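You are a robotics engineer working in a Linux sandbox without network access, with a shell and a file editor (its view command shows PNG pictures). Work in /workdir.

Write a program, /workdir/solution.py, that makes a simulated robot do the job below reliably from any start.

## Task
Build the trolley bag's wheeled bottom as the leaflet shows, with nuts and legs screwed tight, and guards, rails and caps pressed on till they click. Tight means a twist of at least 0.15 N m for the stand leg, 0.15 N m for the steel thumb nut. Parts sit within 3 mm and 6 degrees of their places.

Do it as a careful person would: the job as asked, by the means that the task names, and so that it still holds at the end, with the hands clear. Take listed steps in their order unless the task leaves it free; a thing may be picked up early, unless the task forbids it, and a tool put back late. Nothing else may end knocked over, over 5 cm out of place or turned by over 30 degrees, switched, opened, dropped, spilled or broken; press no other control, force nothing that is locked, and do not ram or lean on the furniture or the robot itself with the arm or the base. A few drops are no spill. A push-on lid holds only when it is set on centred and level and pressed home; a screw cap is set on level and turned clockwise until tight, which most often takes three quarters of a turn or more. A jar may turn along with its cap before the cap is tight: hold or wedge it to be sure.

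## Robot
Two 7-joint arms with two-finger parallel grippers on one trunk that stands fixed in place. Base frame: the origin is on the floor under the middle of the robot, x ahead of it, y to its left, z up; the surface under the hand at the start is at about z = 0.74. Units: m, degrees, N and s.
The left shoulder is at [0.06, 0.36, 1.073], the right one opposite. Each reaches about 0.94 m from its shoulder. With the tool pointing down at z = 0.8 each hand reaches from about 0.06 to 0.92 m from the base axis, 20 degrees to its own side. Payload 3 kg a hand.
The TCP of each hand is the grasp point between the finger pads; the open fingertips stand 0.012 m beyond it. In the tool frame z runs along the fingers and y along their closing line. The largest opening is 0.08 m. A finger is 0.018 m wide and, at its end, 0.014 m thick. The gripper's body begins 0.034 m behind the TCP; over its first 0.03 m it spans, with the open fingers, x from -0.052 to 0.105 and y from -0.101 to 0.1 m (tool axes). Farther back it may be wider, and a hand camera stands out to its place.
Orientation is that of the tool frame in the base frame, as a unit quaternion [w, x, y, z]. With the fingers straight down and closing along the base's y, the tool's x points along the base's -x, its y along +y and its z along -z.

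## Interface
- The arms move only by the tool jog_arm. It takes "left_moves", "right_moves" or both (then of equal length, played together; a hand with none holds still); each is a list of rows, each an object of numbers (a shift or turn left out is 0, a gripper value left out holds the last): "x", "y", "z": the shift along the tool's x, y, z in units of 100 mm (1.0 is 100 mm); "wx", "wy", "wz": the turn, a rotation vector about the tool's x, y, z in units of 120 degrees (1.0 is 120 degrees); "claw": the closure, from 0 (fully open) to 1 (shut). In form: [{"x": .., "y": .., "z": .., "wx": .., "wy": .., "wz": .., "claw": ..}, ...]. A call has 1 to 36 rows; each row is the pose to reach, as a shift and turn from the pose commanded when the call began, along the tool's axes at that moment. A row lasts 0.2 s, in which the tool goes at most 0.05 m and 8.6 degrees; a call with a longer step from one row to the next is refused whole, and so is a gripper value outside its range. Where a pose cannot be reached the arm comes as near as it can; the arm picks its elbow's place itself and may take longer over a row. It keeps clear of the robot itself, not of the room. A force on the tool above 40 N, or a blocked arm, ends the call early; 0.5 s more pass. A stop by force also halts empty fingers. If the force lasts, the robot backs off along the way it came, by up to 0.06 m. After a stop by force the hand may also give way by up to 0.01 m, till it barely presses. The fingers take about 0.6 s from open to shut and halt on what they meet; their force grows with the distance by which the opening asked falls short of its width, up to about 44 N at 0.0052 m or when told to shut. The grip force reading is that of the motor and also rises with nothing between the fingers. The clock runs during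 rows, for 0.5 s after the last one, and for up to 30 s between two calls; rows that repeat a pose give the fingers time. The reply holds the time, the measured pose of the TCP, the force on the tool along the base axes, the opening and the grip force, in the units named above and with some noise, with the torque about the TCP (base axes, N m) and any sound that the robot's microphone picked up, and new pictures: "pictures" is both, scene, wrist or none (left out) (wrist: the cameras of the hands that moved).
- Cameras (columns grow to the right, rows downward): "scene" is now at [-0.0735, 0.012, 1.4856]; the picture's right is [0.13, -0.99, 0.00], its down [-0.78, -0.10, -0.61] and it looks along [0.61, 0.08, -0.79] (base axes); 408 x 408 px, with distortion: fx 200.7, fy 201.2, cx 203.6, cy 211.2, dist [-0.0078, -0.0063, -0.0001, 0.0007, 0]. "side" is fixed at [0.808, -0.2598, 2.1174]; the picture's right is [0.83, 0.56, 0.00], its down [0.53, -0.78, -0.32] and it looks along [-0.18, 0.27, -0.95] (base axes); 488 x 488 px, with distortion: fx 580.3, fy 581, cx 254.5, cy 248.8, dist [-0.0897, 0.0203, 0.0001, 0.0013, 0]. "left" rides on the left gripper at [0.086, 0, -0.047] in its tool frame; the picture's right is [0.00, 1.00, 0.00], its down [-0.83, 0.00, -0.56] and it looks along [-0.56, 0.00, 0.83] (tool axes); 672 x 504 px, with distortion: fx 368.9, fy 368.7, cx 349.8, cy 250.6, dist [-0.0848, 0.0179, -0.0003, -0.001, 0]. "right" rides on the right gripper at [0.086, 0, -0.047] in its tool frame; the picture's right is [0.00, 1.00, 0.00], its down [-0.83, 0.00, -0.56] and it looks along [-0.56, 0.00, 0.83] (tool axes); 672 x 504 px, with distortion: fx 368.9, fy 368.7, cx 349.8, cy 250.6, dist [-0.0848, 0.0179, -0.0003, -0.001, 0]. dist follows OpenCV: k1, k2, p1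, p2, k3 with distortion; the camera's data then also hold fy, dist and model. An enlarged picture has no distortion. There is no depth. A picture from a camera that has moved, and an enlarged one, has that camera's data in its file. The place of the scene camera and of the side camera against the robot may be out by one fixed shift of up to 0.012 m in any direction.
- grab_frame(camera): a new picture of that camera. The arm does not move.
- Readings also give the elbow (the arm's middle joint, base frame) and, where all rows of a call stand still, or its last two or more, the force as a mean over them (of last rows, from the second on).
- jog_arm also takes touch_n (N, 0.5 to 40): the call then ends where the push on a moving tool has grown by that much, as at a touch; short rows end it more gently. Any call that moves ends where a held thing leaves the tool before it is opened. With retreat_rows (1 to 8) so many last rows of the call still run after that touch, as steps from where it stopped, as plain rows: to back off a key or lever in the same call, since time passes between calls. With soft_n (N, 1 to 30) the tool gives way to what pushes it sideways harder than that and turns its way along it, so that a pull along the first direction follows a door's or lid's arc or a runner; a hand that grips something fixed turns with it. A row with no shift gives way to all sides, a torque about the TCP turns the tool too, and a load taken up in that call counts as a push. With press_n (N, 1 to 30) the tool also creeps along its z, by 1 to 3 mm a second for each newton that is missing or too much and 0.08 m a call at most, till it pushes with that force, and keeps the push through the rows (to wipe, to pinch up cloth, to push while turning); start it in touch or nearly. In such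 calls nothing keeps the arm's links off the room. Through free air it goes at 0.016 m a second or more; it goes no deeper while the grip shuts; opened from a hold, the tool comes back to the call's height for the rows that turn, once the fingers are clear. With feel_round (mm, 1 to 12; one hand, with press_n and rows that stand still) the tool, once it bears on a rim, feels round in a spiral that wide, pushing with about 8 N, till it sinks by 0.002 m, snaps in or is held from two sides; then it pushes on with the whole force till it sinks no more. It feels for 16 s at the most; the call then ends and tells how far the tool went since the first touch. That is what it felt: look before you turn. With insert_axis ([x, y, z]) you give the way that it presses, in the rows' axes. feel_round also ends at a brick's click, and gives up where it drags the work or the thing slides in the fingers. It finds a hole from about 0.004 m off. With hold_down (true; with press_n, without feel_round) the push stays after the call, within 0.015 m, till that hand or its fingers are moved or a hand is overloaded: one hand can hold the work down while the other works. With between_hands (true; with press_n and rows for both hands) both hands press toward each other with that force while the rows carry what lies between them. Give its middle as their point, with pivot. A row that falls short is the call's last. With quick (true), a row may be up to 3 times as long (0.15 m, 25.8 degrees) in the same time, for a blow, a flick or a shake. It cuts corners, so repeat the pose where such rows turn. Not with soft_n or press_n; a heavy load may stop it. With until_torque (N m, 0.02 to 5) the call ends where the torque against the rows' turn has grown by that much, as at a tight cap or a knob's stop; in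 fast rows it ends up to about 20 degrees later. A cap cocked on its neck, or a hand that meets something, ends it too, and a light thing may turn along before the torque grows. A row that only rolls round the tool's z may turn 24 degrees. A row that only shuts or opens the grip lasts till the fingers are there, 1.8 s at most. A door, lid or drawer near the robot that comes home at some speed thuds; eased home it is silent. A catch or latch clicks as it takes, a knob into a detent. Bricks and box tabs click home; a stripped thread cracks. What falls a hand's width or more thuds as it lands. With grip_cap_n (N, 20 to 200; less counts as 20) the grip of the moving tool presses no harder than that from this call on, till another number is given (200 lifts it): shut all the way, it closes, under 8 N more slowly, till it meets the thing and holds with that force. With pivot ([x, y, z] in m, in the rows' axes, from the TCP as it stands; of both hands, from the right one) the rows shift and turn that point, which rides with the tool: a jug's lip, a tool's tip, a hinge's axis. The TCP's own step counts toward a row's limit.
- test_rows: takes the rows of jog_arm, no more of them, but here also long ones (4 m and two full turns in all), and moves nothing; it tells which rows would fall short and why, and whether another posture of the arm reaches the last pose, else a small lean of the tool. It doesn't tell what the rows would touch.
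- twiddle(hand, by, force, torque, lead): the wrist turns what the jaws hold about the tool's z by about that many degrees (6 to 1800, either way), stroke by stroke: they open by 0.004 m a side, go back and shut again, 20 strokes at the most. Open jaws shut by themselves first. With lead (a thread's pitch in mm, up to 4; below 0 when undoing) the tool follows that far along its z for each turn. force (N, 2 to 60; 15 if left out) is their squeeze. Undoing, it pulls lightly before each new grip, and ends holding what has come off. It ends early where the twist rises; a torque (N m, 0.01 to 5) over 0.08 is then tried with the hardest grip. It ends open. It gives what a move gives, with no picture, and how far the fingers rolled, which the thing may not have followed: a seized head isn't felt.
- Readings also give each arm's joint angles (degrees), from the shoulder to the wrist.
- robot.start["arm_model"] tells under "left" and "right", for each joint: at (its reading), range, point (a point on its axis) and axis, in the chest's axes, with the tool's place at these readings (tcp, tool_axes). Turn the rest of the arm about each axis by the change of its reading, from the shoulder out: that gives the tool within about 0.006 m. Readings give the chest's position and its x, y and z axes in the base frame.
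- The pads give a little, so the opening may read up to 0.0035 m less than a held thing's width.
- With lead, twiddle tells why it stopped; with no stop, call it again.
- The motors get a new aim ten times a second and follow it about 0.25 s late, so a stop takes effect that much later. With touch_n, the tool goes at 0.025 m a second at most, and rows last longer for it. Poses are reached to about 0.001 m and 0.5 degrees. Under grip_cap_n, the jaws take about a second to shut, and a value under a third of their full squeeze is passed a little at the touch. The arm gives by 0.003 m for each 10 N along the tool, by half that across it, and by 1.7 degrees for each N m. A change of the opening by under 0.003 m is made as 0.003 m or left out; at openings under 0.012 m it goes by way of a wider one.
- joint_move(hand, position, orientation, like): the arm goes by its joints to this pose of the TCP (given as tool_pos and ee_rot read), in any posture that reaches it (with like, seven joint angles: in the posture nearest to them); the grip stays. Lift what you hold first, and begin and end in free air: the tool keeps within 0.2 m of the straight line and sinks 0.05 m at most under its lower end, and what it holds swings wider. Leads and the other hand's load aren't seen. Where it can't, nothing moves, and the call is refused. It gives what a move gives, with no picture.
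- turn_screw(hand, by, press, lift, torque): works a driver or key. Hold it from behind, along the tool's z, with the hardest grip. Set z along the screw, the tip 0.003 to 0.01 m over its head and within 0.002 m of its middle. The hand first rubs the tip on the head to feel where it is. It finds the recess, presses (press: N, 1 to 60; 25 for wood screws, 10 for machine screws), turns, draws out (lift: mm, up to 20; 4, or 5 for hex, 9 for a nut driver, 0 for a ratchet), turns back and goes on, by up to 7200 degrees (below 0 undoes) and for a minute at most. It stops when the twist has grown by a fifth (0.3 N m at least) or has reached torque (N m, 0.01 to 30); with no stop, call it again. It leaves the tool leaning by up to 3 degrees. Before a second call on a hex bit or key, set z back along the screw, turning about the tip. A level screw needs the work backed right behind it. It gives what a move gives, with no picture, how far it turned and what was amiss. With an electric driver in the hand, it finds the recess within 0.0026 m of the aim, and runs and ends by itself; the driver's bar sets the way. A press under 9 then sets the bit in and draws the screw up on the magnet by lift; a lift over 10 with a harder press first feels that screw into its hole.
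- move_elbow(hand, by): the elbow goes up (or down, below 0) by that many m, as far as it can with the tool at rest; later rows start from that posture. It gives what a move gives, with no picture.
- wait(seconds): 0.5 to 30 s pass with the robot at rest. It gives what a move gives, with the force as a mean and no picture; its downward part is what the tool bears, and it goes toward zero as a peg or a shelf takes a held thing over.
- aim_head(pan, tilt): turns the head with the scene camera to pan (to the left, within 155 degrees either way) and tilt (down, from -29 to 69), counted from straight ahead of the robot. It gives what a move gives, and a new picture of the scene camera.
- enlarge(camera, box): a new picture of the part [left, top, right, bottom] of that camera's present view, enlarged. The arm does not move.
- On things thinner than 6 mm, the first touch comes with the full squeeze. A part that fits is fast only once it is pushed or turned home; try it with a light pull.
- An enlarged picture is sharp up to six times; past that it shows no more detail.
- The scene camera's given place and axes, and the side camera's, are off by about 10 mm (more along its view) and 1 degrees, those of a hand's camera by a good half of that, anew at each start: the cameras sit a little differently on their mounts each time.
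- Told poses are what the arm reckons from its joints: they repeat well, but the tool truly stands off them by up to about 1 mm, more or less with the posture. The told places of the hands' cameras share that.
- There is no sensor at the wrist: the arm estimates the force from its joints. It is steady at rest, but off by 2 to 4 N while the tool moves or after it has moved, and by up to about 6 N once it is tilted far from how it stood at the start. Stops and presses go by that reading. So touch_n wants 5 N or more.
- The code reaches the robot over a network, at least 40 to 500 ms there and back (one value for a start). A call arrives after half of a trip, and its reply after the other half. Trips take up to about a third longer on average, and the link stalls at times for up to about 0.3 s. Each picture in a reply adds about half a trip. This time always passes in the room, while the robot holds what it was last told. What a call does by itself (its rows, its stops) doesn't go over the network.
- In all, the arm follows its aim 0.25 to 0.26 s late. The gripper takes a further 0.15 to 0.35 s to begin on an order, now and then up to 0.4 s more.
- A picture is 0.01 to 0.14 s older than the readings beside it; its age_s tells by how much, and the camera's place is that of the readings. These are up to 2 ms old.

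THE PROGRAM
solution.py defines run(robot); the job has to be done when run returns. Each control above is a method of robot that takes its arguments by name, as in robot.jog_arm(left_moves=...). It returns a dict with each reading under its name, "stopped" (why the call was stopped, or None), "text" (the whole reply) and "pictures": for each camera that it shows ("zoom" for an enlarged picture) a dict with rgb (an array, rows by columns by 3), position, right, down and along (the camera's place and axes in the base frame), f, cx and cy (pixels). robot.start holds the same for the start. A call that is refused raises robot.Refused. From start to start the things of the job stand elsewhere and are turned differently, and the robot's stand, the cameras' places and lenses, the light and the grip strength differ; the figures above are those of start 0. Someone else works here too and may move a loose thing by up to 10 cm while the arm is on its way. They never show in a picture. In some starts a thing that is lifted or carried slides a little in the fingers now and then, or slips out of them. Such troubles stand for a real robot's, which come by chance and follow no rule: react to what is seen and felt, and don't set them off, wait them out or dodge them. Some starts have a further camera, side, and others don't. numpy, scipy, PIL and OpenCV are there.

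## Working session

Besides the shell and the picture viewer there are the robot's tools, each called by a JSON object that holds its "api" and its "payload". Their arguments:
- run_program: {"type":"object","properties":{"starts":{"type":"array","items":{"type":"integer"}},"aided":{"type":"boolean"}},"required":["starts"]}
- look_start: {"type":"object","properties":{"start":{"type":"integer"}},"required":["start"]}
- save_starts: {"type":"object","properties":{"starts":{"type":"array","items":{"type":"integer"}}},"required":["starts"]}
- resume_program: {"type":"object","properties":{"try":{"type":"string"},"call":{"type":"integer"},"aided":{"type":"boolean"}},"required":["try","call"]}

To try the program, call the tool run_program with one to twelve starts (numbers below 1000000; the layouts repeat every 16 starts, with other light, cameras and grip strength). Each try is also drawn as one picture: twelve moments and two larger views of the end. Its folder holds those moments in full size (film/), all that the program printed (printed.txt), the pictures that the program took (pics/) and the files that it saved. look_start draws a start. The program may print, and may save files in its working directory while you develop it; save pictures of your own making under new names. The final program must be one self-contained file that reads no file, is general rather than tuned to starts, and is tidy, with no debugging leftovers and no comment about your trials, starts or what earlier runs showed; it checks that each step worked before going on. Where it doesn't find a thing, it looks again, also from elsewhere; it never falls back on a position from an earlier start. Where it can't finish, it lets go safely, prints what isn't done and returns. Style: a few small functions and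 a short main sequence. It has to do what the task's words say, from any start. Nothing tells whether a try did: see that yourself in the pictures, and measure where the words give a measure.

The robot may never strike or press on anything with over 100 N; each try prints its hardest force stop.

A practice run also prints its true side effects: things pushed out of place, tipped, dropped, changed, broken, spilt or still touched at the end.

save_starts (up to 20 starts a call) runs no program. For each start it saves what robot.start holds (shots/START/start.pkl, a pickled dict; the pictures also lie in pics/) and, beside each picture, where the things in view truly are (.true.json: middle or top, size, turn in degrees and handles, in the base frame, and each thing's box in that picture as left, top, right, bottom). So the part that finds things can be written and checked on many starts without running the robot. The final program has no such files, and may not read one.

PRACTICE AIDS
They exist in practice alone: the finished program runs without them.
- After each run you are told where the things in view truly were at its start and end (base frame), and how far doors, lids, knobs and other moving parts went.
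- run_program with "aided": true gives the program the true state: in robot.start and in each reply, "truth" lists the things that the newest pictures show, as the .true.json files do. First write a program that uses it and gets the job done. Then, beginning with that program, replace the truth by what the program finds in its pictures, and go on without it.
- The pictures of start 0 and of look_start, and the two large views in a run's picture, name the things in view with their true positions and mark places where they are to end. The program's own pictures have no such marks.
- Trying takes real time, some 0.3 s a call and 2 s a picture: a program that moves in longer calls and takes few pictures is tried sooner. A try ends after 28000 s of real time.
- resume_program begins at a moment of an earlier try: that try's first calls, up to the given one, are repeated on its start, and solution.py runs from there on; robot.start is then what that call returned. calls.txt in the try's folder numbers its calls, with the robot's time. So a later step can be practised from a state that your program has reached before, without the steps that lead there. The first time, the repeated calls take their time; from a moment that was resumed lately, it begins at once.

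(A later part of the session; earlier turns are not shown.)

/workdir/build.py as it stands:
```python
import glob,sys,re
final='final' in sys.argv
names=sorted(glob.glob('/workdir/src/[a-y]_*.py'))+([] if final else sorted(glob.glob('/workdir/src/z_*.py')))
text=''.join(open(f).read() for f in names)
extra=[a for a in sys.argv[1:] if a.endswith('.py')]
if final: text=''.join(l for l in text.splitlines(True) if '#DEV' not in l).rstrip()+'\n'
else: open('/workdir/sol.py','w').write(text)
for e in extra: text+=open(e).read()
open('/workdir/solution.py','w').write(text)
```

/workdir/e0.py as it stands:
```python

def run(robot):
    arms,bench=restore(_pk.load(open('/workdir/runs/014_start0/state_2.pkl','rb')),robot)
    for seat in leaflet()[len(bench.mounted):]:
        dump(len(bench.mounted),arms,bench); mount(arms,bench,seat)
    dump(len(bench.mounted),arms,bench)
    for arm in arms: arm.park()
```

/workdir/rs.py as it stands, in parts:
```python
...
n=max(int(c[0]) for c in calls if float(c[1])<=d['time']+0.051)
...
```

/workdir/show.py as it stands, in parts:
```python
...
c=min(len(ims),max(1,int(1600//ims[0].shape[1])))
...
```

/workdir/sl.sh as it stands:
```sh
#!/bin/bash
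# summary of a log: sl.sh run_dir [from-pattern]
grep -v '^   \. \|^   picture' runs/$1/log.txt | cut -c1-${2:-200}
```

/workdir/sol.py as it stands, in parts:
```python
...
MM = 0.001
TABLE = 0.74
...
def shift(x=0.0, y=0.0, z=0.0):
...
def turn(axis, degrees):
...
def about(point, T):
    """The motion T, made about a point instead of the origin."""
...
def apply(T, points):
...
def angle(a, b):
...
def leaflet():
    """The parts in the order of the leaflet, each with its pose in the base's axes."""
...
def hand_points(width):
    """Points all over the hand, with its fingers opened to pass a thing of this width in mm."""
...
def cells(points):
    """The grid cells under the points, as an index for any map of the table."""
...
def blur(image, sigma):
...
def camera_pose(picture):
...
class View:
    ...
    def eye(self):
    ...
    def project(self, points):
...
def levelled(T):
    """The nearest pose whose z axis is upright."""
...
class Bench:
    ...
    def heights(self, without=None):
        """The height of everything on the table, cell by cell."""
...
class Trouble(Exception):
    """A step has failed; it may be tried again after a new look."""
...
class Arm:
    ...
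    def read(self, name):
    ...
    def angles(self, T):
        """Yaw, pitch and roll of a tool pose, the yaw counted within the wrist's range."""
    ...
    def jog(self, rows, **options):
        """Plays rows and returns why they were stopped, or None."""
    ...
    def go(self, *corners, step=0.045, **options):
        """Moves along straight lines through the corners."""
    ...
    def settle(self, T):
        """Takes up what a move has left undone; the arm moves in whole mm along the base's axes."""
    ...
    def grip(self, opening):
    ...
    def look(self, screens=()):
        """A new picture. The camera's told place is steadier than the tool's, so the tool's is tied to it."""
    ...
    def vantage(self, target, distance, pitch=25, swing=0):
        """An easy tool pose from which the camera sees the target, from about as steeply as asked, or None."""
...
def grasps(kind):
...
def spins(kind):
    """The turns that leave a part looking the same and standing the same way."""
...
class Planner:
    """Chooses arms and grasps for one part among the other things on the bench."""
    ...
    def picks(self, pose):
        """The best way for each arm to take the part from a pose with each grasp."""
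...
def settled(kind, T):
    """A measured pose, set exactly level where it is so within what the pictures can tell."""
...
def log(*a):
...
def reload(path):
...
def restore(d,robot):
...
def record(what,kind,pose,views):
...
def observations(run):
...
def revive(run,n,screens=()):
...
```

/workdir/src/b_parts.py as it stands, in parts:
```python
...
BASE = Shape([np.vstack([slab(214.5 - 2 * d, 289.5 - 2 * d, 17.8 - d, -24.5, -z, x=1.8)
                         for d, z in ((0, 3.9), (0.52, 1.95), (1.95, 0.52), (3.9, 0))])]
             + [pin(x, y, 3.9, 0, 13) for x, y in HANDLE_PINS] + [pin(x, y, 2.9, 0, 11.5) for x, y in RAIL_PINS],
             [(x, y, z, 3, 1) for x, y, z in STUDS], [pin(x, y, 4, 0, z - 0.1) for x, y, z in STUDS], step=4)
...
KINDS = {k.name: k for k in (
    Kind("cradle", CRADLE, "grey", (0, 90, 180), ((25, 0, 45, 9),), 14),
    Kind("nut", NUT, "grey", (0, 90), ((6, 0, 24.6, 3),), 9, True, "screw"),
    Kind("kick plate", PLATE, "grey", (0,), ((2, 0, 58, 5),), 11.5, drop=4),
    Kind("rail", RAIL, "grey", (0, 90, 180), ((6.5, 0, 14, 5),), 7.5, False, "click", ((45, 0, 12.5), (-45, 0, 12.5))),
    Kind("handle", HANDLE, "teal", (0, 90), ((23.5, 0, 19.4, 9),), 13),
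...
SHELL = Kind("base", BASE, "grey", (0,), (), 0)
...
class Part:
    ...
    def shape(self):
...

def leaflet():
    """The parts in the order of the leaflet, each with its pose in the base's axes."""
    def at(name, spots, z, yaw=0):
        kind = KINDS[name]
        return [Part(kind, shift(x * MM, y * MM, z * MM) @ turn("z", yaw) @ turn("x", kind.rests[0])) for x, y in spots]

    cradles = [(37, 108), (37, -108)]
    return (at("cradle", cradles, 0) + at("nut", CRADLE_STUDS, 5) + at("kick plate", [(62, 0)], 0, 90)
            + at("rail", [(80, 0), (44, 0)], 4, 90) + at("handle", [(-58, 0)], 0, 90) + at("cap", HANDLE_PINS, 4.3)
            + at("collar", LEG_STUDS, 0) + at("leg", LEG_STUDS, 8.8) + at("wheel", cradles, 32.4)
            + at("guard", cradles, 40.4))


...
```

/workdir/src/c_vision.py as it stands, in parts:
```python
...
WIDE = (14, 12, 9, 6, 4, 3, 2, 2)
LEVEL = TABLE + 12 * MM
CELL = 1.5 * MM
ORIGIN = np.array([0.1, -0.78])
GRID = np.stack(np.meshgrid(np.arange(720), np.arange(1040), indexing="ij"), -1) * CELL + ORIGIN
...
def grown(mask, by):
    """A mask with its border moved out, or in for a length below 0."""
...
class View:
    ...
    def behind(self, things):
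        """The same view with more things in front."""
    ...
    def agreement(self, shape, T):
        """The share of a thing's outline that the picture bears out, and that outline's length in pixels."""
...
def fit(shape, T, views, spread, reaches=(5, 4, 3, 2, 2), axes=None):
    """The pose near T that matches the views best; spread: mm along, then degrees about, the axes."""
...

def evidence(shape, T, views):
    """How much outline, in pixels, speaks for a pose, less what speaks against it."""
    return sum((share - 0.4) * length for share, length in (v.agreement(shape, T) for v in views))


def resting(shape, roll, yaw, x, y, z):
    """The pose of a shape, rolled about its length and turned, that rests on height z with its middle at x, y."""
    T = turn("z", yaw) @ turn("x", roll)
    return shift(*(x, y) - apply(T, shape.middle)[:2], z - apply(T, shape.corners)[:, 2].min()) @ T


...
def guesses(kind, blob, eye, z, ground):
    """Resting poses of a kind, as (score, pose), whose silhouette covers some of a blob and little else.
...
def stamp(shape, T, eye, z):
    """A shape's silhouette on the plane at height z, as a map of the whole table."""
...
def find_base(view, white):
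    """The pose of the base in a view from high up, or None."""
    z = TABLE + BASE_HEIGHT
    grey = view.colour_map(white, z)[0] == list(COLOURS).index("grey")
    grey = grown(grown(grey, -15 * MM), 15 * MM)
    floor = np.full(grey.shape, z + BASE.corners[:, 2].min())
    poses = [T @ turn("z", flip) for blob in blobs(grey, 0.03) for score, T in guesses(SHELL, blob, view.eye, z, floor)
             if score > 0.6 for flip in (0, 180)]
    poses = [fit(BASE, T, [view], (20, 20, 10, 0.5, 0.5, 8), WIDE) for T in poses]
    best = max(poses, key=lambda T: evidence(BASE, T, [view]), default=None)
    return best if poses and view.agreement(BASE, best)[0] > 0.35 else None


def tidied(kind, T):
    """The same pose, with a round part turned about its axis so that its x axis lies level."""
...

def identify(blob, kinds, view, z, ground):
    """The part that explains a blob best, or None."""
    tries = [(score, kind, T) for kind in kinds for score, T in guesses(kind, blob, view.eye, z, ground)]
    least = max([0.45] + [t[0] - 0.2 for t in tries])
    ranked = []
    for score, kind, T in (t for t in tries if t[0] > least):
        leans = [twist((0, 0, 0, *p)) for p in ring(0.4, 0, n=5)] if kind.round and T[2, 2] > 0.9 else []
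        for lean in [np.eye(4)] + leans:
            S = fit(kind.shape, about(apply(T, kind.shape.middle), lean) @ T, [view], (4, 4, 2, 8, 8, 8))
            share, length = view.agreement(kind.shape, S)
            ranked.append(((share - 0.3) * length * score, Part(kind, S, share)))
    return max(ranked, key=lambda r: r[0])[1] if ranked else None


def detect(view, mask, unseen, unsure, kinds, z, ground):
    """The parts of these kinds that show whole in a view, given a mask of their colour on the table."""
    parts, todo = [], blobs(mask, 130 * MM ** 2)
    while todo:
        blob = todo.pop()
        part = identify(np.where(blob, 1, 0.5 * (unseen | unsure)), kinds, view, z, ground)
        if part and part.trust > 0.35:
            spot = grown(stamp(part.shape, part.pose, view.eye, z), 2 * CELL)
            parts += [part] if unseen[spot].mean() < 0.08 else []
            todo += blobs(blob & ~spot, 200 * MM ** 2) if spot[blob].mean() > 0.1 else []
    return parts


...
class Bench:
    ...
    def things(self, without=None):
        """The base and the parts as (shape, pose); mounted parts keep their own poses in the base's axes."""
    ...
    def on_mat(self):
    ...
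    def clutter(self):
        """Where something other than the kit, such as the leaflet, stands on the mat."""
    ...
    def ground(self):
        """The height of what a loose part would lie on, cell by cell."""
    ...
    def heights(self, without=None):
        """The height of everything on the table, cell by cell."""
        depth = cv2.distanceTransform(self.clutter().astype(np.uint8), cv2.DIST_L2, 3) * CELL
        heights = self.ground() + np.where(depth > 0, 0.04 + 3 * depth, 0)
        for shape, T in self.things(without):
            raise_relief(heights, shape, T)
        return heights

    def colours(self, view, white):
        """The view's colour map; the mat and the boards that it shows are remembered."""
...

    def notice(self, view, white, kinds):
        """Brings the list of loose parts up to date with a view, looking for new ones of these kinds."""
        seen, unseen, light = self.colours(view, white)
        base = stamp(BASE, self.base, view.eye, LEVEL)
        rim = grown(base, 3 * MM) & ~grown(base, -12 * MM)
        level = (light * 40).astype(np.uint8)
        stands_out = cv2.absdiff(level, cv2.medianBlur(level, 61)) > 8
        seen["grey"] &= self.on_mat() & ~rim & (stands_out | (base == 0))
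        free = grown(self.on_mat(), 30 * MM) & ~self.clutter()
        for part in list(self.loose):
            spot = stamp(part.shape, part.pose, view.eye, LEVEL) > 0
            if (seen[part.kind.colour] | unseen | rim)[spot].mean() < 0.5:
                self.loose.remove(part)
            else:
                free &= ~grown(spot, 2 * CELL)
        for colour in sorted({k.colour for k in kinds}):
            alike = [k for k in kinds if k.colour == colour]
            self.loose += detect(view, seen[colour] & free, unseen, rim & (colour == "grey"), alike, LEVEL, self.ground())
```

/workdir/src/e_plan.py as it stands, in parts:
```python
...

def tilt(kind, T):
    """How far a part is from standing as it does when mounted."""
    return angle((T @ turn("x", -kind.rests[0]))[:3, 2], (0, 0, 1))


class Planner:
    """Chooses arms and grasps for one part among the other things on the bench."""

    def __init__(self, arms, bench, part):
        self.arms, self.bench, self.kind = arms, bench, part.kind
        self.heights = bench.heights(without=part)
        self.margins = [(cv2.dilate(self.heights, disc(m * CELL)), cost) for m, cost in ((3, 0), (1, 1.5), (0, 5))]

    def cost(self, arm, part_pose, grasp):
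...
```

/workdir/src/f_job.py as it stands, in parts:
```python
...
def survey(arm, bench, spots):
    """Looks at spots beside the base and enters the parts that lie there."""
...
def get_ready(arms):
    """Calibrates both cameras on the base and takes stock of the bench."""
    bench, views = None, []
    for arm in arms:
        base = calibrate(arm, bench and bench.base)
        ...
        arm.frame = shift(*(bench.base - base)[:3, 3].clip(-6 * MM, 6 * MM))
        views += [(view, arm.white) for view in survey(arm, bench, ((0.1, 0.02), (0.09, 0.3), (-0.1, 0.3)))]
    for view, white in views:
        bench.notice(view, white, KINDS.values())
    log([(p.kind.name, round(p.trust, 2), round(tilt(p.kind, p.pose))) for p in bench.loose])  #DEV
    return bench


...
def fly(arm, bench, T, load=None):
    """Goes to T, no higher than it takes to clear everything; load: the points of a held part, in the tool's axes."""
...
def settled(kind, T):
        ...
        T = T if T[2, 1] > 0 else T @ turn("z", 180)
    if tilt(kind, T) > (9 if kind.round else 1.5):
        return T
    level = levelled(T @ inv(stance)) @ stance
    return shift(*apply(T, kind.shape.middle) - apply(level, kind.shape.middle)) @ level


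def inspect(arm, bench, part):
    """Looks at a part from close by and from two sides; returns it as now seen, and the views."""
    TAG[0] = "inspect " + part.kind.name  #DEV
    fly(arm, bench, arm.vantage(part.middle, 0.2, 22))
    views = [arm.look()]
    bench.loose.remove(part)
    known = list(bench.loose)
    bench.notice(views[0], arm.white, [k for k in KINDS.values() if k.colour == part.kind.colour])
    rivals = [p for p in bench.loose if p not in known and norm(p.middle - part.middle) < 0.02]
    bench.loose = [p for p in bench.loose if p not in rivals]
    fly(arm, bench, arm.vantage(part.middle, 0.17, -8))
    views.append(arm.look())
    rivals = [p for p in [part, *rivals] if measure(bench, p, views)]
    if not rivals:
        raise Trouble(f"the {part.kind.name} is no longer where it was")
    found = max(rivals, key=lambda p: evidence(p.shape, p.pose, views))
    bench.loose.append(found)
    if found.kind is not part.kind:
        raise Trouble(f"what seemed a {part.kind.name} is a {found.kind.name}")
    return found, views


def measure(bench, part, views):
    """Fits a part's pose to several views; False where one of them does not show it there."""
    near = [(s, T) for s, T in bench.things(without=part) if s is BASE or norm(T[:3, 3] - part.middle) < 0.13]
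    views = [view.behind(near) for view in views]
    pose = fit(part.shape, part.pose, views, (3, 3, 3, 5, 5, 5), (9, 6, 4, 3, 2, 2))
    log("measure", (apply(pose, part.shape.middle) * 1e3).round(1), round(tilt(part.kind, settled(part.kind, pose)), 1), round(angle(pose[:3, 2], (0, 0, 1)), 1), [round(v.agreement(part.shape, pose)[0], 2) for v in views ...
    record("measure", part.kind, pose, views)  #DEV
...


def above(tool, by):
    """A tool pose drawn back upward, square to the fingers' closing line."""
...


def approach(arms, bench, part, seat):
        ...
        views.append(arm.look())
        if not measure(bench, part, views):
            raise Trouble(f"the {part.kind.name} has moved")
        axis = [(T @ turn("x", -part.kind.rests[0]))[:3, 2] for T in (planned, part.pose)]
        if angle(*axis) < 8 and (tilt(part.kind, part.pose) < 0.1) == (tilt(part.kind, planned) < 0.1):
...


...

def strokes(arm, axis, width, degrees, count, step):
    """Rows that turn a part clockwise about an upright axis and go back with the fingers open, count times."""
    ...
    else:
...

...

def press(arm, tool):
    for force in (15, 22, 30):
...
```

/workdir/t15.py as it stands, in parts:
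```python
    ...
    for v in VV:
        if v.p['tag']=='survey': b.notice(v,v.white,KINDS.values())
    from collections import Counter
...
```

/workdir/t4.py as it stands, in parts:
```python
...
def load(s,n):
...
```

```bash
cd /workdir
cat > t18.py <<'EOF'
from sol import *
import pickle
class R: start={}
d=pickle.load(open('runs/015_start0/state_6.pkl','rb')); arms,b=restore(d,R)
part=[p for p in b.loose if p.kind.name=='kick plate'][0]; part.pose=settled(part.kind,part.pose)
P=Planner(arms,b,part); seat=b.base@leaflet()[6].pose
print(len(list(P.picks(part.pose))))
for g in grasps(part.kind)[::4]:
  for T,name in ((part.pose,'pick'),(shift(z=.004)@seat,'seat')):
    for s in spins(part.kind):
        tool=T@s@g.tool; pts=apply(tool,hand_points(g.width)); c=pts[:,2]-P.heights[cells(pts)]; i=c.argmin()
        print(name,arms[0].angles(tool).round(),round(c[i]*1e3,1),(hand_points(g.width)[i]*1e3).round(),(pts[i]*1e3).round(),end=' | ')
  print()
h=b.heights(); im=cv2.applyColorMap(((h-TABLE)*2000).clip(0,255).astype(np.uint8),cv2.COLORMAP_JET)[100:620,200:950]
vs=[reload(f'runs/014_start0/p{n:03d}.pkl') for n in (6,7,13,14)]
ims=[cv2.resize(v.rgb[...,::-1],None,fx=.75,fy=.75) for v in vs]
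cv2.imwrite('v/a.png',np.vstack([np.hstack(ims[:2]),np.hstack(ims[2:]),cv2.resize(im,(1008,699))[200:]]))
EOF
python3 t18.py
```

```text
0
pick [ 90. -35.  -1.] -10.8 [108.  24. -49.] [ 669. -254.  737.] | pick [-92. -37.   1.] -43.8 [ 23. 103. -34.] [797. -92. 774.] | seat [ 88. -36.  -0.] -54.1 [108.  10. -55.] [621.  -1. 760.] | seat [-92. -36.   0.] -52.6 [108. -10. -49.] [630. 243. 756.] | 
pick [ 90. -27.  -1.] -3.8 [ 9. 46. 12.] [ 648. -139.  744.] | pick [-91. -29.   1.] -38.6 [ 23. 103. -34.] [797. -95. 780.] | seat [ 88. -28.   0.] -36.7 [108.  10. -55.] [621.  -2. 778.] | seat [-92. -28.   0.] -35.7 [108. -17. -49.] [624. 245. 772.] | 
pick [ 90. -19.  -1.] -2.9 [ 9. 46. 12.] [ 648. -140.  745.] | pick [-91. -21.   1.] -33.3 [ 23. 103. -34.] [797. -99. 785.] | seat [ 88. -20.   0.] -18.7 [108.  10. -49.] [621.   2. 789.] | seat [-92. -20.   0.] -18.7 [108. -10. -49.] [630. 243. 789.] | 
pick [ 90. -11.  -1.] -2.9 [ -23. -103.  -34.] [ 797. -120.  800.] | pick [-91. -13.   1.] -28.6 [ 23. 103. -34.] [ 797. -103.  790.] | seat [ 88. -12.   0.] -0.8 [ 9. 32. 12.] [603. 116. 767.] | seat [-92. -12.   0.] -0.8 [ 9. 32. 12.] [669. 129. 767.] | 
pick [89.  1. -1.] -18.5 [ -23. -103.  -34.] [ 797. -111.  796.] | pick [-91.  -1.   1.] -18.5 [ 23. 103. -34.] [ 797. -111.  796.] | seat [88. -0.  0.] 1.0 [-9. 32. 12.] [604. 133. 769.] | seat [-92.  -0.   0.] 1.0 [-9. 32. 12.] [668. 112. 769.] | 
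pick [89. 13. -1.] -28.6 [ -23. -103.  -34.] [ 797. -103.  790.] | pick [-90.  11.   1.] -2.9 [ 23. 103. -34.] [ 797. -120.  800.] | seat [88. 12.  0.] -0.8 [-9. 32. 12.] [604. 131. 767.] | seat [-92.  12.   0.] -0.8 [-9. 32. 12.] [668. 113. 767.] | 
pick [89. 21. -1.] -33.3 [ -23. -103.  -34.] [797. -99. 785.] | pick [-90.  19.   1.] -2.9 [ -9. -46.  12.] [ 648. -140.  745.] | seat [88. 20.  0.] -1.8 [-9. 32. 12.] [604. 130. 766.] | seat [-92.  20.   0.] -1.8 [-9. 32. 12.] [668. 114. 766.] | 
pick [89. 29. -1.] -38.6 [ -23. -103.  -34.] [797. -95. 780.] | pick [-90.  27.   1.] -3.8 [ -9. -46.  12.] [ 648. -139.  744.] | seat [88. 28.  0.] -2.6 [-9. 32. 12.] [604. 129. 765.] | seat [-92.  28.   0.] -2.6 [-9. 32. 12.] [668. 115. 765.] | 
pick [88. 37. -1.] -43.8 [ -23. -103.  -34.] [797. -92. 774.] | pick [-90.  35.   1.] -4.5 [ -9. -46.  12.] [ 648. -138.  744.] | seat [88. 36.  0.] -10.6 [-54.  13. -72.] [627. 213. 806.] | seat [-92.  36.   0.] -7.4 [-54. -13. -66.] [620.  37. 801.] | 
```

View /workdir/v/a.png

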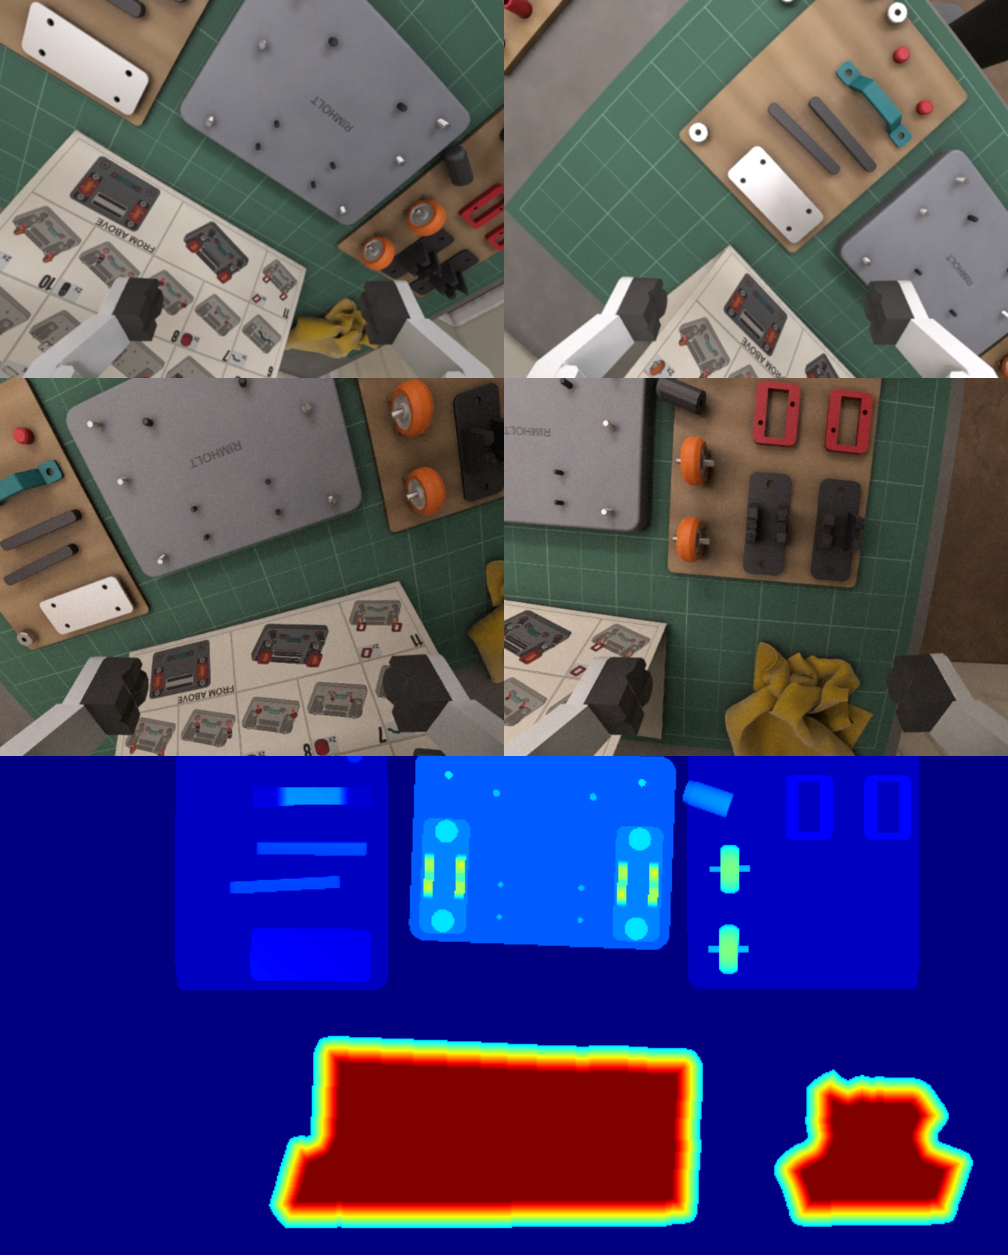

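```bash
cd /workdir && cat > t19.py <<'EOF'
from sol import *
vs=[revive('014_start0',n) for n in (6,13)]
print([v.eye.round(3) for v in vs])
best=[]
def warp(v,x0,yaw,th,S=np.arange(0,.1,.001),Y=np.arange(-.08,.1,.001)):
    s,y=np.meshgrid(S,Y,indexing='ij'); P=np.c_[s.ravel()*np.cos(th),y.ravel(),s.ravel()*np.sin(th)]
    P=apply(shift(x0,.06,TABLE)@turn('z',yaw),P); uv=v.project(P).reshape(*s.shape,2).astype(np.float32)
    return cv2.remap(v.rgb.mean(2).astype(np.float32),uv,None,cv2.INTER_LINEAR)
for x0 in np.arange(.77,.82,.003):
  for yaw in (-4,-2,0,2):
    for th in range(15,80,3):
        a,b=(warp(v,x0,yaw,np.radians(th)) for v in vs); a=a-blur(a,6); b=b-blur(b,6)
        best.append((np.corrcoef(a.ravel(),b.ravel())[0,1],round(x0,3),yaw,th))
print(sorted(best)[-5:])
_,x0,yaw,th=max(best)
v=revive('014_start0',1) ; 
E=revive('014_start0',6).p; v.pose=E['frame']@camera_pose(v.p)@E['mount_error']
im=np.hstack([warp(u,x0,yaw,np.radians(th),np.arange(-.02,.32,.001),np.arange(-.25,.25,.001)) for u in (vs[0],v)])
cv2.imwrite('v/a.png',im)
EOF
python3 t19.py
```

```text
[array([ 0.536, -0.002,  1.076]), array([0.597, 0.17 , 1.092])]
[(0.9341790111297404, 0.797, 0, 60), (0.9374038452275367, 0.794, -2, 57), (0.948998358857297, 0.797, -4, 60), (0.9507467964400985, 0.794, -4, 57), (0.9718335526537085, 0.797, -2, 60)][ WARN:0@22.708] global loadsave.cpp:1063 imwrite_ Unsupported depth image for selected encoder is fallbacked to CV_8U.
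```

View /workdir/v/a.png

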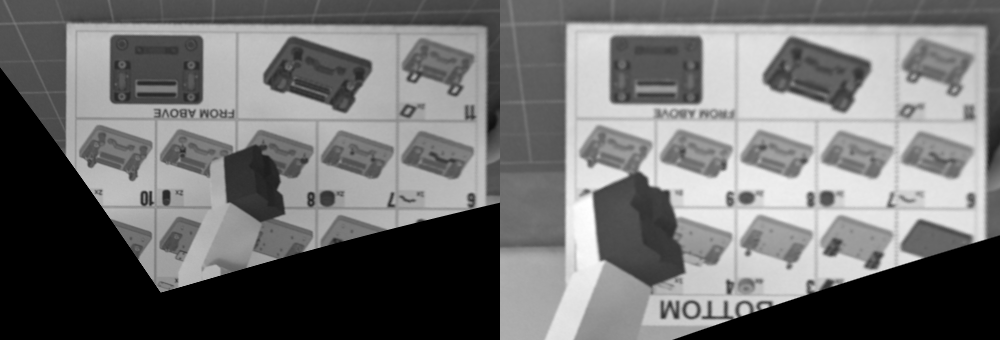

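```bash
cd /workdir
python3 - <<'EOF'
p='src/c_vision.py'; s=open(p).read()
s=s.replace('''        depth = cv2.distanceTransform(self.clutter().astype(np.uint8), cv2.DIST_L2, 3) * CELL
        heights = self.ground() + np.where(depth > 0, 0.04 + 3 * depth, 0)
''','''        clutter = self.clutter()
        depth = cv2.dilate(np.cumsum(clutter, 0, np.float32), np.ones((1, 41))) * CELL
        heights = self.ground() + clutter * (LEAFLET_SLOPE * (depth - 8 * MM)).clip(0.02, 0.3)
''')
s=s.replace("LEVEL = TABLE + 12 * MM\n","LEVEL = TABLE + 12 * MM\nLEAFLET_SLOPE = 1.75\n")
a=s.index('    def notice(self')
s=s[:a]+'''    def near(self, part):
        """The things that may hide some of a loose part."""
        return [(s, T) for s, T in self.things(without=part) if s is BASE or norm(T[:3, 3] - part.middle) < 0.13]

    def notice(self, view, white):
        """Brings the list of loose parts up to date with a view, where that is steep enough."""
        seen, unseen, light = self.colours(view, white)
        unseen |= norm(GRID - view.eye[:2], axis=2) > 1.15 * (view.eye[2] - LEVEL)
        base = stamp(BASE, self.base, view.eye, LEVEL)
        rim = grown(base, 3 * MM) & ~grown(base, -12 * MM)
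        level = (light * 40).astype(np.uint8)
        stands_out = cv2.absdiff(level, cv2.medianBlur(level, 61)) > 8
        seen["grey"] &= self.on_mat() & ~rim & (stands_out | (base == 0))
        free = grown(self.on_mat(), 30 * MM) & ~self.clutter() & ~unseen
        rivals, kept, taken = [], [], np.zeros(free.shape, bool)
        for part in self.loose:
            spot = stamp(part.shape, part.pose, view.eye, LEVEL) > 0
            if unseen[spot].mean() > 0.08:
                kept.append(part)
                taken |= spot
            else:
                clear = view.behind(self.near(part))
                pose = fit(part.shape, part.pose, [clear], (3, 3, 1, 3, 3, 3))
                rivals.append(Part(part.kind, pose, clear.agreement(part.shape, pose)[0]))
        for colour in sorted({k.colour for k in KINDS.values()}):
            alike = [k for k in KINDS.values() if k.colour == colour]
            rivals += detect(view, seen[colour] & free & ~taken, unseen, rim & (colour == "grey"), alike, self.ground())
        for part in sorted(rivals, key=lambda p: -merit(p, [view])):
            spot = stamp(part.shape, part.pose, view.eye, LEVEL) > 0
            if part.trust > 0.35 and taken[spot].mean() < 0.4:
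                kept.append(part)
                taken |= spot
        self.loose = kept
'''
s=s.replace("def detect(view, mask, unseen, unsure, kinds, z, ground)","def detect(view, mask, unseen, unsure, kinds, ground)")
s=s.replace("kinds, view, z, ground)\n        if part","kinds, view, ground)\n        if part").replace("spot = grown(stamp(part.shape, part.pose, view.eye, z), 2 * CELL)","spot = grown(stamp(part.shape, part.pose, view.eye, LEVEL), 2 * CELL)")
s=s.replace("def identify(blob, kinds, view, z, ground)","def identify(blob, kinds, view, ground)").replace("guesses(kind, blob, view.eye, z, ground)]","guesses(kind, blob, view.eye, LEVEL, ground)]")
s=s.replace('''            share, length = view.agreement(kind.shape, S)
            ranked.append(((share - 0.3) * length * score, Part(kind, S, share)))
''','''            part = Part(kind, S, view.agreement(kind.shape, S)[0])
            ranked.append((merit(part, [view]) * score, part))
''')
a=s.index('def evidence('); b=s.index('def resting(')
s=s[:a]+'''def merit(part, views):
    """How much outline, in pixels, speaks for a part's pose; long parts are seldom found rolled over."""
    likely = 1 if part.kind.round or tilt(part.kind, part.pose) < 40 else 0.8
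    return sum((likely * share - 0.3) * length for share, length in (v.agreement(part.shape, part.pose) for v in views))


'''+s[b:]
s=s.replace("key=lambda T: evidence(BASE, T, [view])","key=lambda T: merit(Part(SHELL, T), [view])")
open(p,'w').write(s)

p='src/e_plan.py'; s=open(p).read()
a=s.index('def tilt('); b=s.index('class Planner')
t=s[a:b]; s=s[:a]+s[b:]
open(p,'w').write(s)
p='src/b_parts.py'; s=open(p).read()
s=s.replace('def leaflet():',t+'def leaflet():')
open(p,'w').write(s)

p='src/f_job.py'; s=open(p).read()
s=s.replace('''        views += [(view, arm.white) for view in survey(arm, bench, ((0.1, 0.02), (0.09, 0.3), (-0.1, 0.3)))]''','''        views += [(view, arm.white) for view in survey(arm, bench, ((0.1, 0.02), (0.09, 0.3), (-0.1, 0.3)))]''')
s=s.replace("bench.notice(view, white, KINDS.values())","bench.notice(view, white)")
a=s.index('def inspect('); b=s.index('def above(')
s=s[:a]+'''def inspect(arm, bench, part):
    """Looks at a part from close by and from two sides; returns it as now seen, and the views."""
    TAG[0] = "inspect " + part.kind.name  #DEV
    fly(arm, bench, arm.vantage(part.middle, 0.2, 22))
    views = [arm.look()]
    bench.notice(views[0], arm.white)
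    found = [p for p in bench.loose if p.kind is part.kind and norm(p.middle - part.middle) < 0.025]
    if not found:
        raise Trouble(f"the {part.kind.name} is no longer where it was")
    part = min(found, key=lambda p: norm(p.middle - part.middle))
    fly(arm, bench, arm.vantage(part.middle, 0.17, -8))
    views.append(arm.look())
    measure(bench, part, views)
    return part, views


def measure(bench, part, views):
    """Fits a part's pose to several views, all of which have to show it there."""
    views = [view.behind(bench.near(part)) for view in views]
    pose = fit(part.shape, part.pose, views, (3, 3, 3, 5, 5, 5), (9, 6, 4, 3, 2, 2))
    log("measure", part.kind.name, (apply(pose, part.shape.middle) * 1e3).round(1), round(tilt(part.kind, settled(part.kind, pose)), 1), round(tilt(part.kind, tidied(part.kind, pose)), 1), [round(v.agreement(part.shape, pose)[0], 2) for v in views])  #DEV
    record("measure", part.kind, pose, views)  #DEV
    if min(view.agreement(part.shape, pose)[0] for view in views) < 0.35:
        raise Trouble(f"the {part.kind.name} has moved")
    part.pose = settled(part.kind, pose)


'''+s[b:]
s=s.replace('''        if not measure(bench, part, views):
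            raise Trouble(f"the {part.kind.name} has moved")
''','''        measure(bench, part, views)
''')
a=s.index('def strokes('); b=s.index('def press(')
s=s[:a]+'''def swing(tool, axis, degrees):
    """A tool pose turned clockwise about the upright axis through a point, or about its own z if that is all but it."""
    if angle(tool[:3, 2], (0, 0, -1)) < 2.5:
        return tool @ turn("z", degrees)
    return about(axis, turn("z", -degrees)) @ tool


def wind(arm, axis, width, stroke):
    """Makes as many strokes as one call holds, bearing down on the way there; True where the twist stopped it."""
    home = arm.pose
    steps = int(np.ceil(stroke / (20 if angle(home[:3, 2], (0, 0, -1)) < 2.5 else 8.4)))
    there = [swing(home, axis, a) for a in np.linspace(0, stroke, steps + 1)]
    rows = arm.rows([shift(z=-2 * MM) @ T for T in (*there, there[-1])] + there[::-1] + [home])
    rows[steps + 1]["claw"], rows[-1]["claw"] = 1 - (width + 6) / 80, 1
    return bool(arm.jog(rows * (36 // len(rows)), until_torque=0.25))


def tighten(arm, axis, width):
    """Turns on in small steps, reading the twist at rest; True once the part is tight."""
    arm.jog(arm.rows([swing(arm.pose, axis, 2)]))
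    idle = arm.read("wrist_torque")[2]
    arm.grip(0)
    arm.jog(arm.rows([shift(z=-1 * MM) @ arm.pose]))
    twists = []
    for _ in range(14):
        arm.jog(arm.rows([swing(arm.pose, axis, 2.5)]))
        twists.append(arm.read("wrist_torque")[2] - idle)
        if twists[-1] > 0.25:
            break
    arm.grip((width + 6) * MM)
    log("twists", np.round(twists, 2), "left", round(arm.read("wrist_torque")[2] - idle, 2))  #DEV
    return twists[-1] > 0.25


def screw(arm, tool, axis, move):
    """Turns a part that stands on its thread till it is tight; tool is the hand's pose once it is."""
    width, start = move.grasp.width, arm.pose
    home = shift(z=tool[2, 3] + 3 * MM - start[2, 3]) @ start

    def regrip():
        arm.grip((width + 6) * MM)
        arm.go(home)
        arm.settle(home)

    arm.jog(arm.rows([swing(start, axis, a) for a in np.arange(0, move.stroke + 1, 7.5)]), until_torque=0.3)
    regrip()
    for _ in range(45):
        arm.grip(0)
        if abs(arm.opening / MM - width + 0.8) > 2.2:
            raise Trouble("a part has come off its thread")
        if wind(arm, axis, width, move.stroke):
            regrip()
            if tighten(arm, axis, width):
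                return
            regrip()
    raise Trouble("a part does not get tight")


'''+s[b:]
open(p,'w').write(s)
EOF
python3 build.py; sed -i "s/if v.p\['tag'\]=='survey': b.notice(v,v.white,KINDS.values())/if v.p['tag']=='survey': b.notice(v,v.white)/" t15.py; python3 t15.py 4 6 8 13; python3 rs.py 015_start0 6
```

```text
4 11 Counter({'nut': 4, 'rail': 2, 'cap': 2, 'collar': 2, 'leg': 2, 'guard': 2, 'cradle': 2, 'wheel': 2, 'handle': 1, 'kick plate': 1})
[('rail', 0.81, 3), ('cap', 0.81, 6), ('cap', 0.76, 3), ('nut', 0.52, 14), ('handle', 0.77, 2), ('kick plate', 0.83, 2), ('rail', 0.72, 7), ('nut', 0.74, 0), ('nut', 0.75, 3), ('nut', 0.7, 13), ('collar', 0.76, 15), ('collar', 0.7, 7), ('leg', 0.72, 97), ('guard', 0.87, 3), ('guard', 0.86, 1), ('cradle', 0.67, 0), ('cradle', 0.69, 0), ('wheel', 0.71, 4), ('wheel', 0.68, 1), ('leg', 0.69, 98)]
6 10 Counter({'nut': 4, 'cap': 2, 'rail': 2, 'collar': 2, 'leg': 2, 'guard': 2, 'cradle': 2, 'wheel': 2, 'handle': 1, 'kick plate': 1})
[('nut', 0.8, 2), ('nut', 0.8, 14), ('nut', 0.79, 1), ('cap', 0.84, 1), ('cap', 0.87, 4), ('handle', 0.76, 1), ('kick plate', 0.77, 1), ('rail', 0.89, 1), ('rail', 0.69, 9), ('nut', 0.68, 28), ('collar', 0.79, 0), ('collar', 0.73, 5), ('leg', 0.77, 91), ('guard', 0.89, 1), ('guard', 0.82, 1), ('cradle', 0.69, 1), ('cradle', 0.64, 1), ('wheel', 0.67, 1), ('leg', 0.78, 93), ('wheel', 0.7, 1)]
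8 11 Counter({'nut': 4, 'cap': 2, 'rail': 2, 'collar': 2, 'leg': 2, 'guard': 2, 'cradle': 2, 'wheel': 2, 'handle': 1, 'kick plate': 1})
[('nut', 0.79, 11), ('cap', 0.88, 1), ('handle', 0.86, 1), ('kick plate', 0.88, 1), ('rail', 0.9, 10), ('rail', 0.79, 6), ('nut', 0.82, 1), ('nut', 0.81, 3), ('nut', 0.75, 2), ('cap', 0.88, 177), ('collar', 0.73, 3), ('collar', 0.7, 8), ('leg', 0.73, 92), ('guard', 0.86, 0), ('guard', 0.84, 1), ('cradle', 0.58, 0), ('cradle', 0.53, 5), ('wheel', 0.63, 1), ('wheel', 0.65, 1), ('leg', 0.69, 94)]
13 11 Counter({'nut': 4, 'cap': 2, 'rail': 2, 'guard': 2, 'collar': 2, 'leg': 2, 'cradle': 2, 'wheel': 2, 'handle': 1, 'kick plate': 1})
[('nut', 0.76, 6), ('cap', 0.89, 3), ('cap', 0.85, 176), ('handle', 0.77, 2), ('kick plate', 0.86, 1), ('rail', 0.92, 3), ('rail', 0.87, 6), ('nut', 0.79, 1), ('nut', 0.77, 1), ('nut', 0.8, 2), ('guard', 0.89, 2), ('collar', 0.83, 1), ('collar', 0.74, 18), ('leg', 0.85, 95), ('guard', 0.86, 2), ('cradle', 0.73, 1), ('cradle', 0.77, 1), ('wheel', 0.73, 4), ('leg', 0.81, 90), ('wheel', 0.7, 3)]
015_start0 445
```

```bash
cd /workdir && python3 - <<'EOF'
p='src/f_job.py'; s=open(p).read()
a=s.index('    if tilt(kind, T) > (9'); b=s.index('def inspect(')
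s=s[:a]+'''    level = levelled(T @ inv(stance)) @ stance
    level = shift(*apply(T, kind.shape.middle) - apply(level, kind.shape.middle)) @ level
    return level if abs(apply(T - level, kind.shape.corners)[:, 2]).max() < 2.3 * MM else T


'''+s[b:]
open(p,'w').write(s)
EOF
python3 rs.py 015_start0 6
```

```text
015_start0 445
```

{"api": "resume_program", "payload": {"try": "015_start0", "call": 445}}

```text
start 0: the program crashed; ended at 1141 s after 57 calls; force stops 0; side effects: none; picture: runs/017_start0/film.png
truly, at the start (base frame, m): wheel cradle middle [0.665, 0.508, 0.772], turned -90.0 degrees; trolley wheel middle [0.69, 0.332, 0.776], turned 11.0 degrees; red leg collar middle [0.439, 0.572, 0.744], turned -5.0 degrees; wheel cradle middle [0.665, 0.42, 0.772], turned -90.0 degrees; trolley wheel middle [0.6, 0.332, 0.776], turned 11.0 degrees; red leg collar middle [0.415, 0.386, 0.752], turned -107.0 degrees; kick plate middle [0.695, -0.135, 0.758], turned -90.0 degrees; teal grab handle middle [0.519, -0.135, 0.762], turned -90.0 degrees; steel thumb nut middle [0.712, -0.265, 0.754], turned -11.0 degrees; steel thumb nut middle [0.426, -0.203, 0.754], turned -157.0 degrees; steel thumb nut middle [0.508, -0.315, 0.746], turned -44.0 degrees; steel thumb nut middle [0.424, -0.248, 0.754], turned -40.0 degrees; red wheel guard middle [0.532, 0.508, 0.752], turned -90.0 degrees; red wheel guard middle [0.532, 0.42, 0.752], turned -90.0 degrees; stand leg middle [0.521, 0.306, 0.762], turned -109.0 degrees; stand leg middle [0.447, 0.332, 0.774], turned 90.0 degrees
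truly, at the end (base frame, m): wheel cradle middle [0.617, 0.233, 0.792], turned -92.0 degrees; trolley wheel middle [0.69, 0.332, 0.776], turned 16.0 degrees; red leg collar middle [0.439, 0.572, 0.744], turned -5.0 degrees; wheel cradle middle [0.61, 0.017, 0.792], turned -91.0 degrees; trolley wheel middle [0.6, 0.332, 0.776], turned 16.0 degrees; red leg collar middle [0.415, 0.386, 0.752], turned -107.0 degrees; kick plate middle [0.639, 0.123, 0.77], turned -92.0 degrees; teal grab handle middle [0.519, -0.135, 0.762], turned -90.0 degrees; steel thumb nut middle [0.568, 0.234, 0.779], turned -14.0 degrees; steel thumb nut middle [0.561, 0.018, 0.779], turned -99.0 degrees; steel thumb nut middle [0.661, 0.014, 0.779], turned -103.0 degrees; steel thumb nut middle [0.668, 0.23, 0.779], turned 31.0 degrees; red wheel guard middle [0.532, 0.508, 0.752], turned -90.0 degrees; red wheel guard middle [0.532, 0.42, 0.752], turned -90.0 degrees; stand leg middle [0.518, 0.307, 0.761], turned 171.0 degrees; stand leg middle [0.447, 0.332, 0.774], turned 90.0 degrees
Traceback (most recent call last):
  File "solution.py", line 1317, in run
    dump(len(bench.mounted),arms,bench); mount(arms,bench,seat)
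                                         ~~~~~^^^^^^^^^^^^^^^^^
  File "solution.py", line 1236, in mount
    part, move, final = approach(arms, bench, part, bench.base @ seat.pose)
                        ~~~~~~~~^^^^^^^^^^^^^^^^^^^^^^^^^^^^^^^^^^^^^^^^^^^
  File "solution.py", line 1095, in approach
    measure(bench, part, views)
    ~~~~~~~^^^^^^^^^^^^^^^^^^^^
  File "solution.py", line 1066, in measure
    raise Trouble(f"the {part.kind.name} has moved")
<run_path>.Trouble: the rail has moved
```

```bash
cd /workdir; ./sl.sh 017_start0 150; grep -n "press_n\|touch" runs/017_start0/log.txt | cut -c1-330; n=$(ls runs/017_start0/p0*.pkl | wc -l); python3 show.py 017_start0 $(seq $((n-8)) $n)
```

```text
STATE 6 1056.4
measure kick plate [ 693.7 -132.4  757.1] 0.0 0.5 [0.84, 0.88]
plan right True 1.1 [90. -0.  0.] [88. -0.  0.] [636. 122. 768.] 0
measure kick plate [ 693.7 -132.4  757.3] 0.0 0.4 [0.84, 0.86, 0.78]
taken -0.5 [ 0.4 -0.4  0.1 -0.1 -0.1  0.2]
hover held [-0.1  0.1 -0.2 -0.1 -0.2 -0.2] [   0.77 1432.62] base [-0.2  1.4  0.1  0.   0.   0.2] [  0.82 400.25]
lowered [ 0.7 -1.  10.1]
check base [ 0.3 -0.8  0.6  0.1  0.  -0.4]
check kick plate [ 0.2  0.3  0.1 -0.1 -0.2 -0. ] [   0.77 1302.98]
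STATE 7 1090.0
measure rail [ 615.8 -162.9  756. ] 0.0 2.7 [0.79, 0.89]
plan right True 1.6 [93. -0.  0.] [87. -0.  0.] [654. 122. 772.] 0
measure rail [ 616.6 -162.6  754.7] 0.0 0.9 [0.64, 0.7, 0.65]
taken 0.3 [ 0.2 -0.1  0.6  0.  -0.2 -0.3]
hover held [ 1.8  0.1 -2.   0.   0.7  0.1] [  0.79 613.51] base [ 0.4 -0.5  0.7  0.1 -0.   0. ] [  0.86 690.94]
lowered [-0.   0.1  4.3]
pressed 15 [0.6 0.4 2.8] 
pressed 22 [0.9 0.7 2.7] 
pressed 30 [1.  0.9 2.7] 
check base [1.6 2.9 0.5 0.1 0.  0.3]
check rail [-1.6  0.1  3.4 -0.2  0.7 -0.4] [  0.86 712.79]
STATE 8 1127.9
measure rail [ 574.8 -132.9  756. ] 0.0 2.5 [0.81, 0.86]
plan right True 2.4 [90. -0.  0.] [88. -0.  0.] [620. 126. 772.] 0
measure rail [ 574.8 -132.9  756. ] 0.0 2.5 [0.8, 0.87, 0.06]
16:   . 1076.7 r 6 {'touch_n': 9} [ 693.3 -132.   764.3] [90.   0.1 -0.1] [-0.3, -0.2, -0.7] 0.07 0.0649
26:   . 1087.6 r 13 {'touch_n': 7} [636.5 123.3 786.7] [87.6  0.2 -0.3] [-1.2, 0.2, -0.8] 0.18 0.0575 stopped in row 7 (right hand): the force on the tool changed by as much as was asked; the commanded pose now lies on the row's line, as far along as the tool got
47:   . 1107.5 r 7 {'touch_n': 9} [ 616.5 -162.4  762.6] [92.7  0.2  0. ] [-0.6, 0.7, -1.4] 0.15 0.0214
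58:   . 1118.9 r 10 {'touch_n': 7} [654.5 123.5 788.2] [87.2 -0.2  0. ] [-0.1, -0.5, -0.2] 0.02 0.0143 stopped in row 9 (right hand): the force on the tool changed by as much as was asked; the commanded pose now lies on the row's line, as far along as the tool got
60:   . 1120.6 r 6 {'press_n': 15} [655.1 123.8 786.7] [87.4 -0.4 -0.1] [-2.2, -2.8, 13.6] 0.04 0.0143 heard: snap
62:   . 1122.4 r 6 {'press_n': 22} [655.4 124.1 786.6] [87.4 -0.5 -0.2] [-2.7, -4.8, 19.9] 0.1 0.0143
64:   . 1124.2 r 6 {'press_n': 30} [655.5 124.3 786.6] [87.4 -0.6 -0.2] [-7.2, -7.7, 27.9] 0.09 0.0143
```

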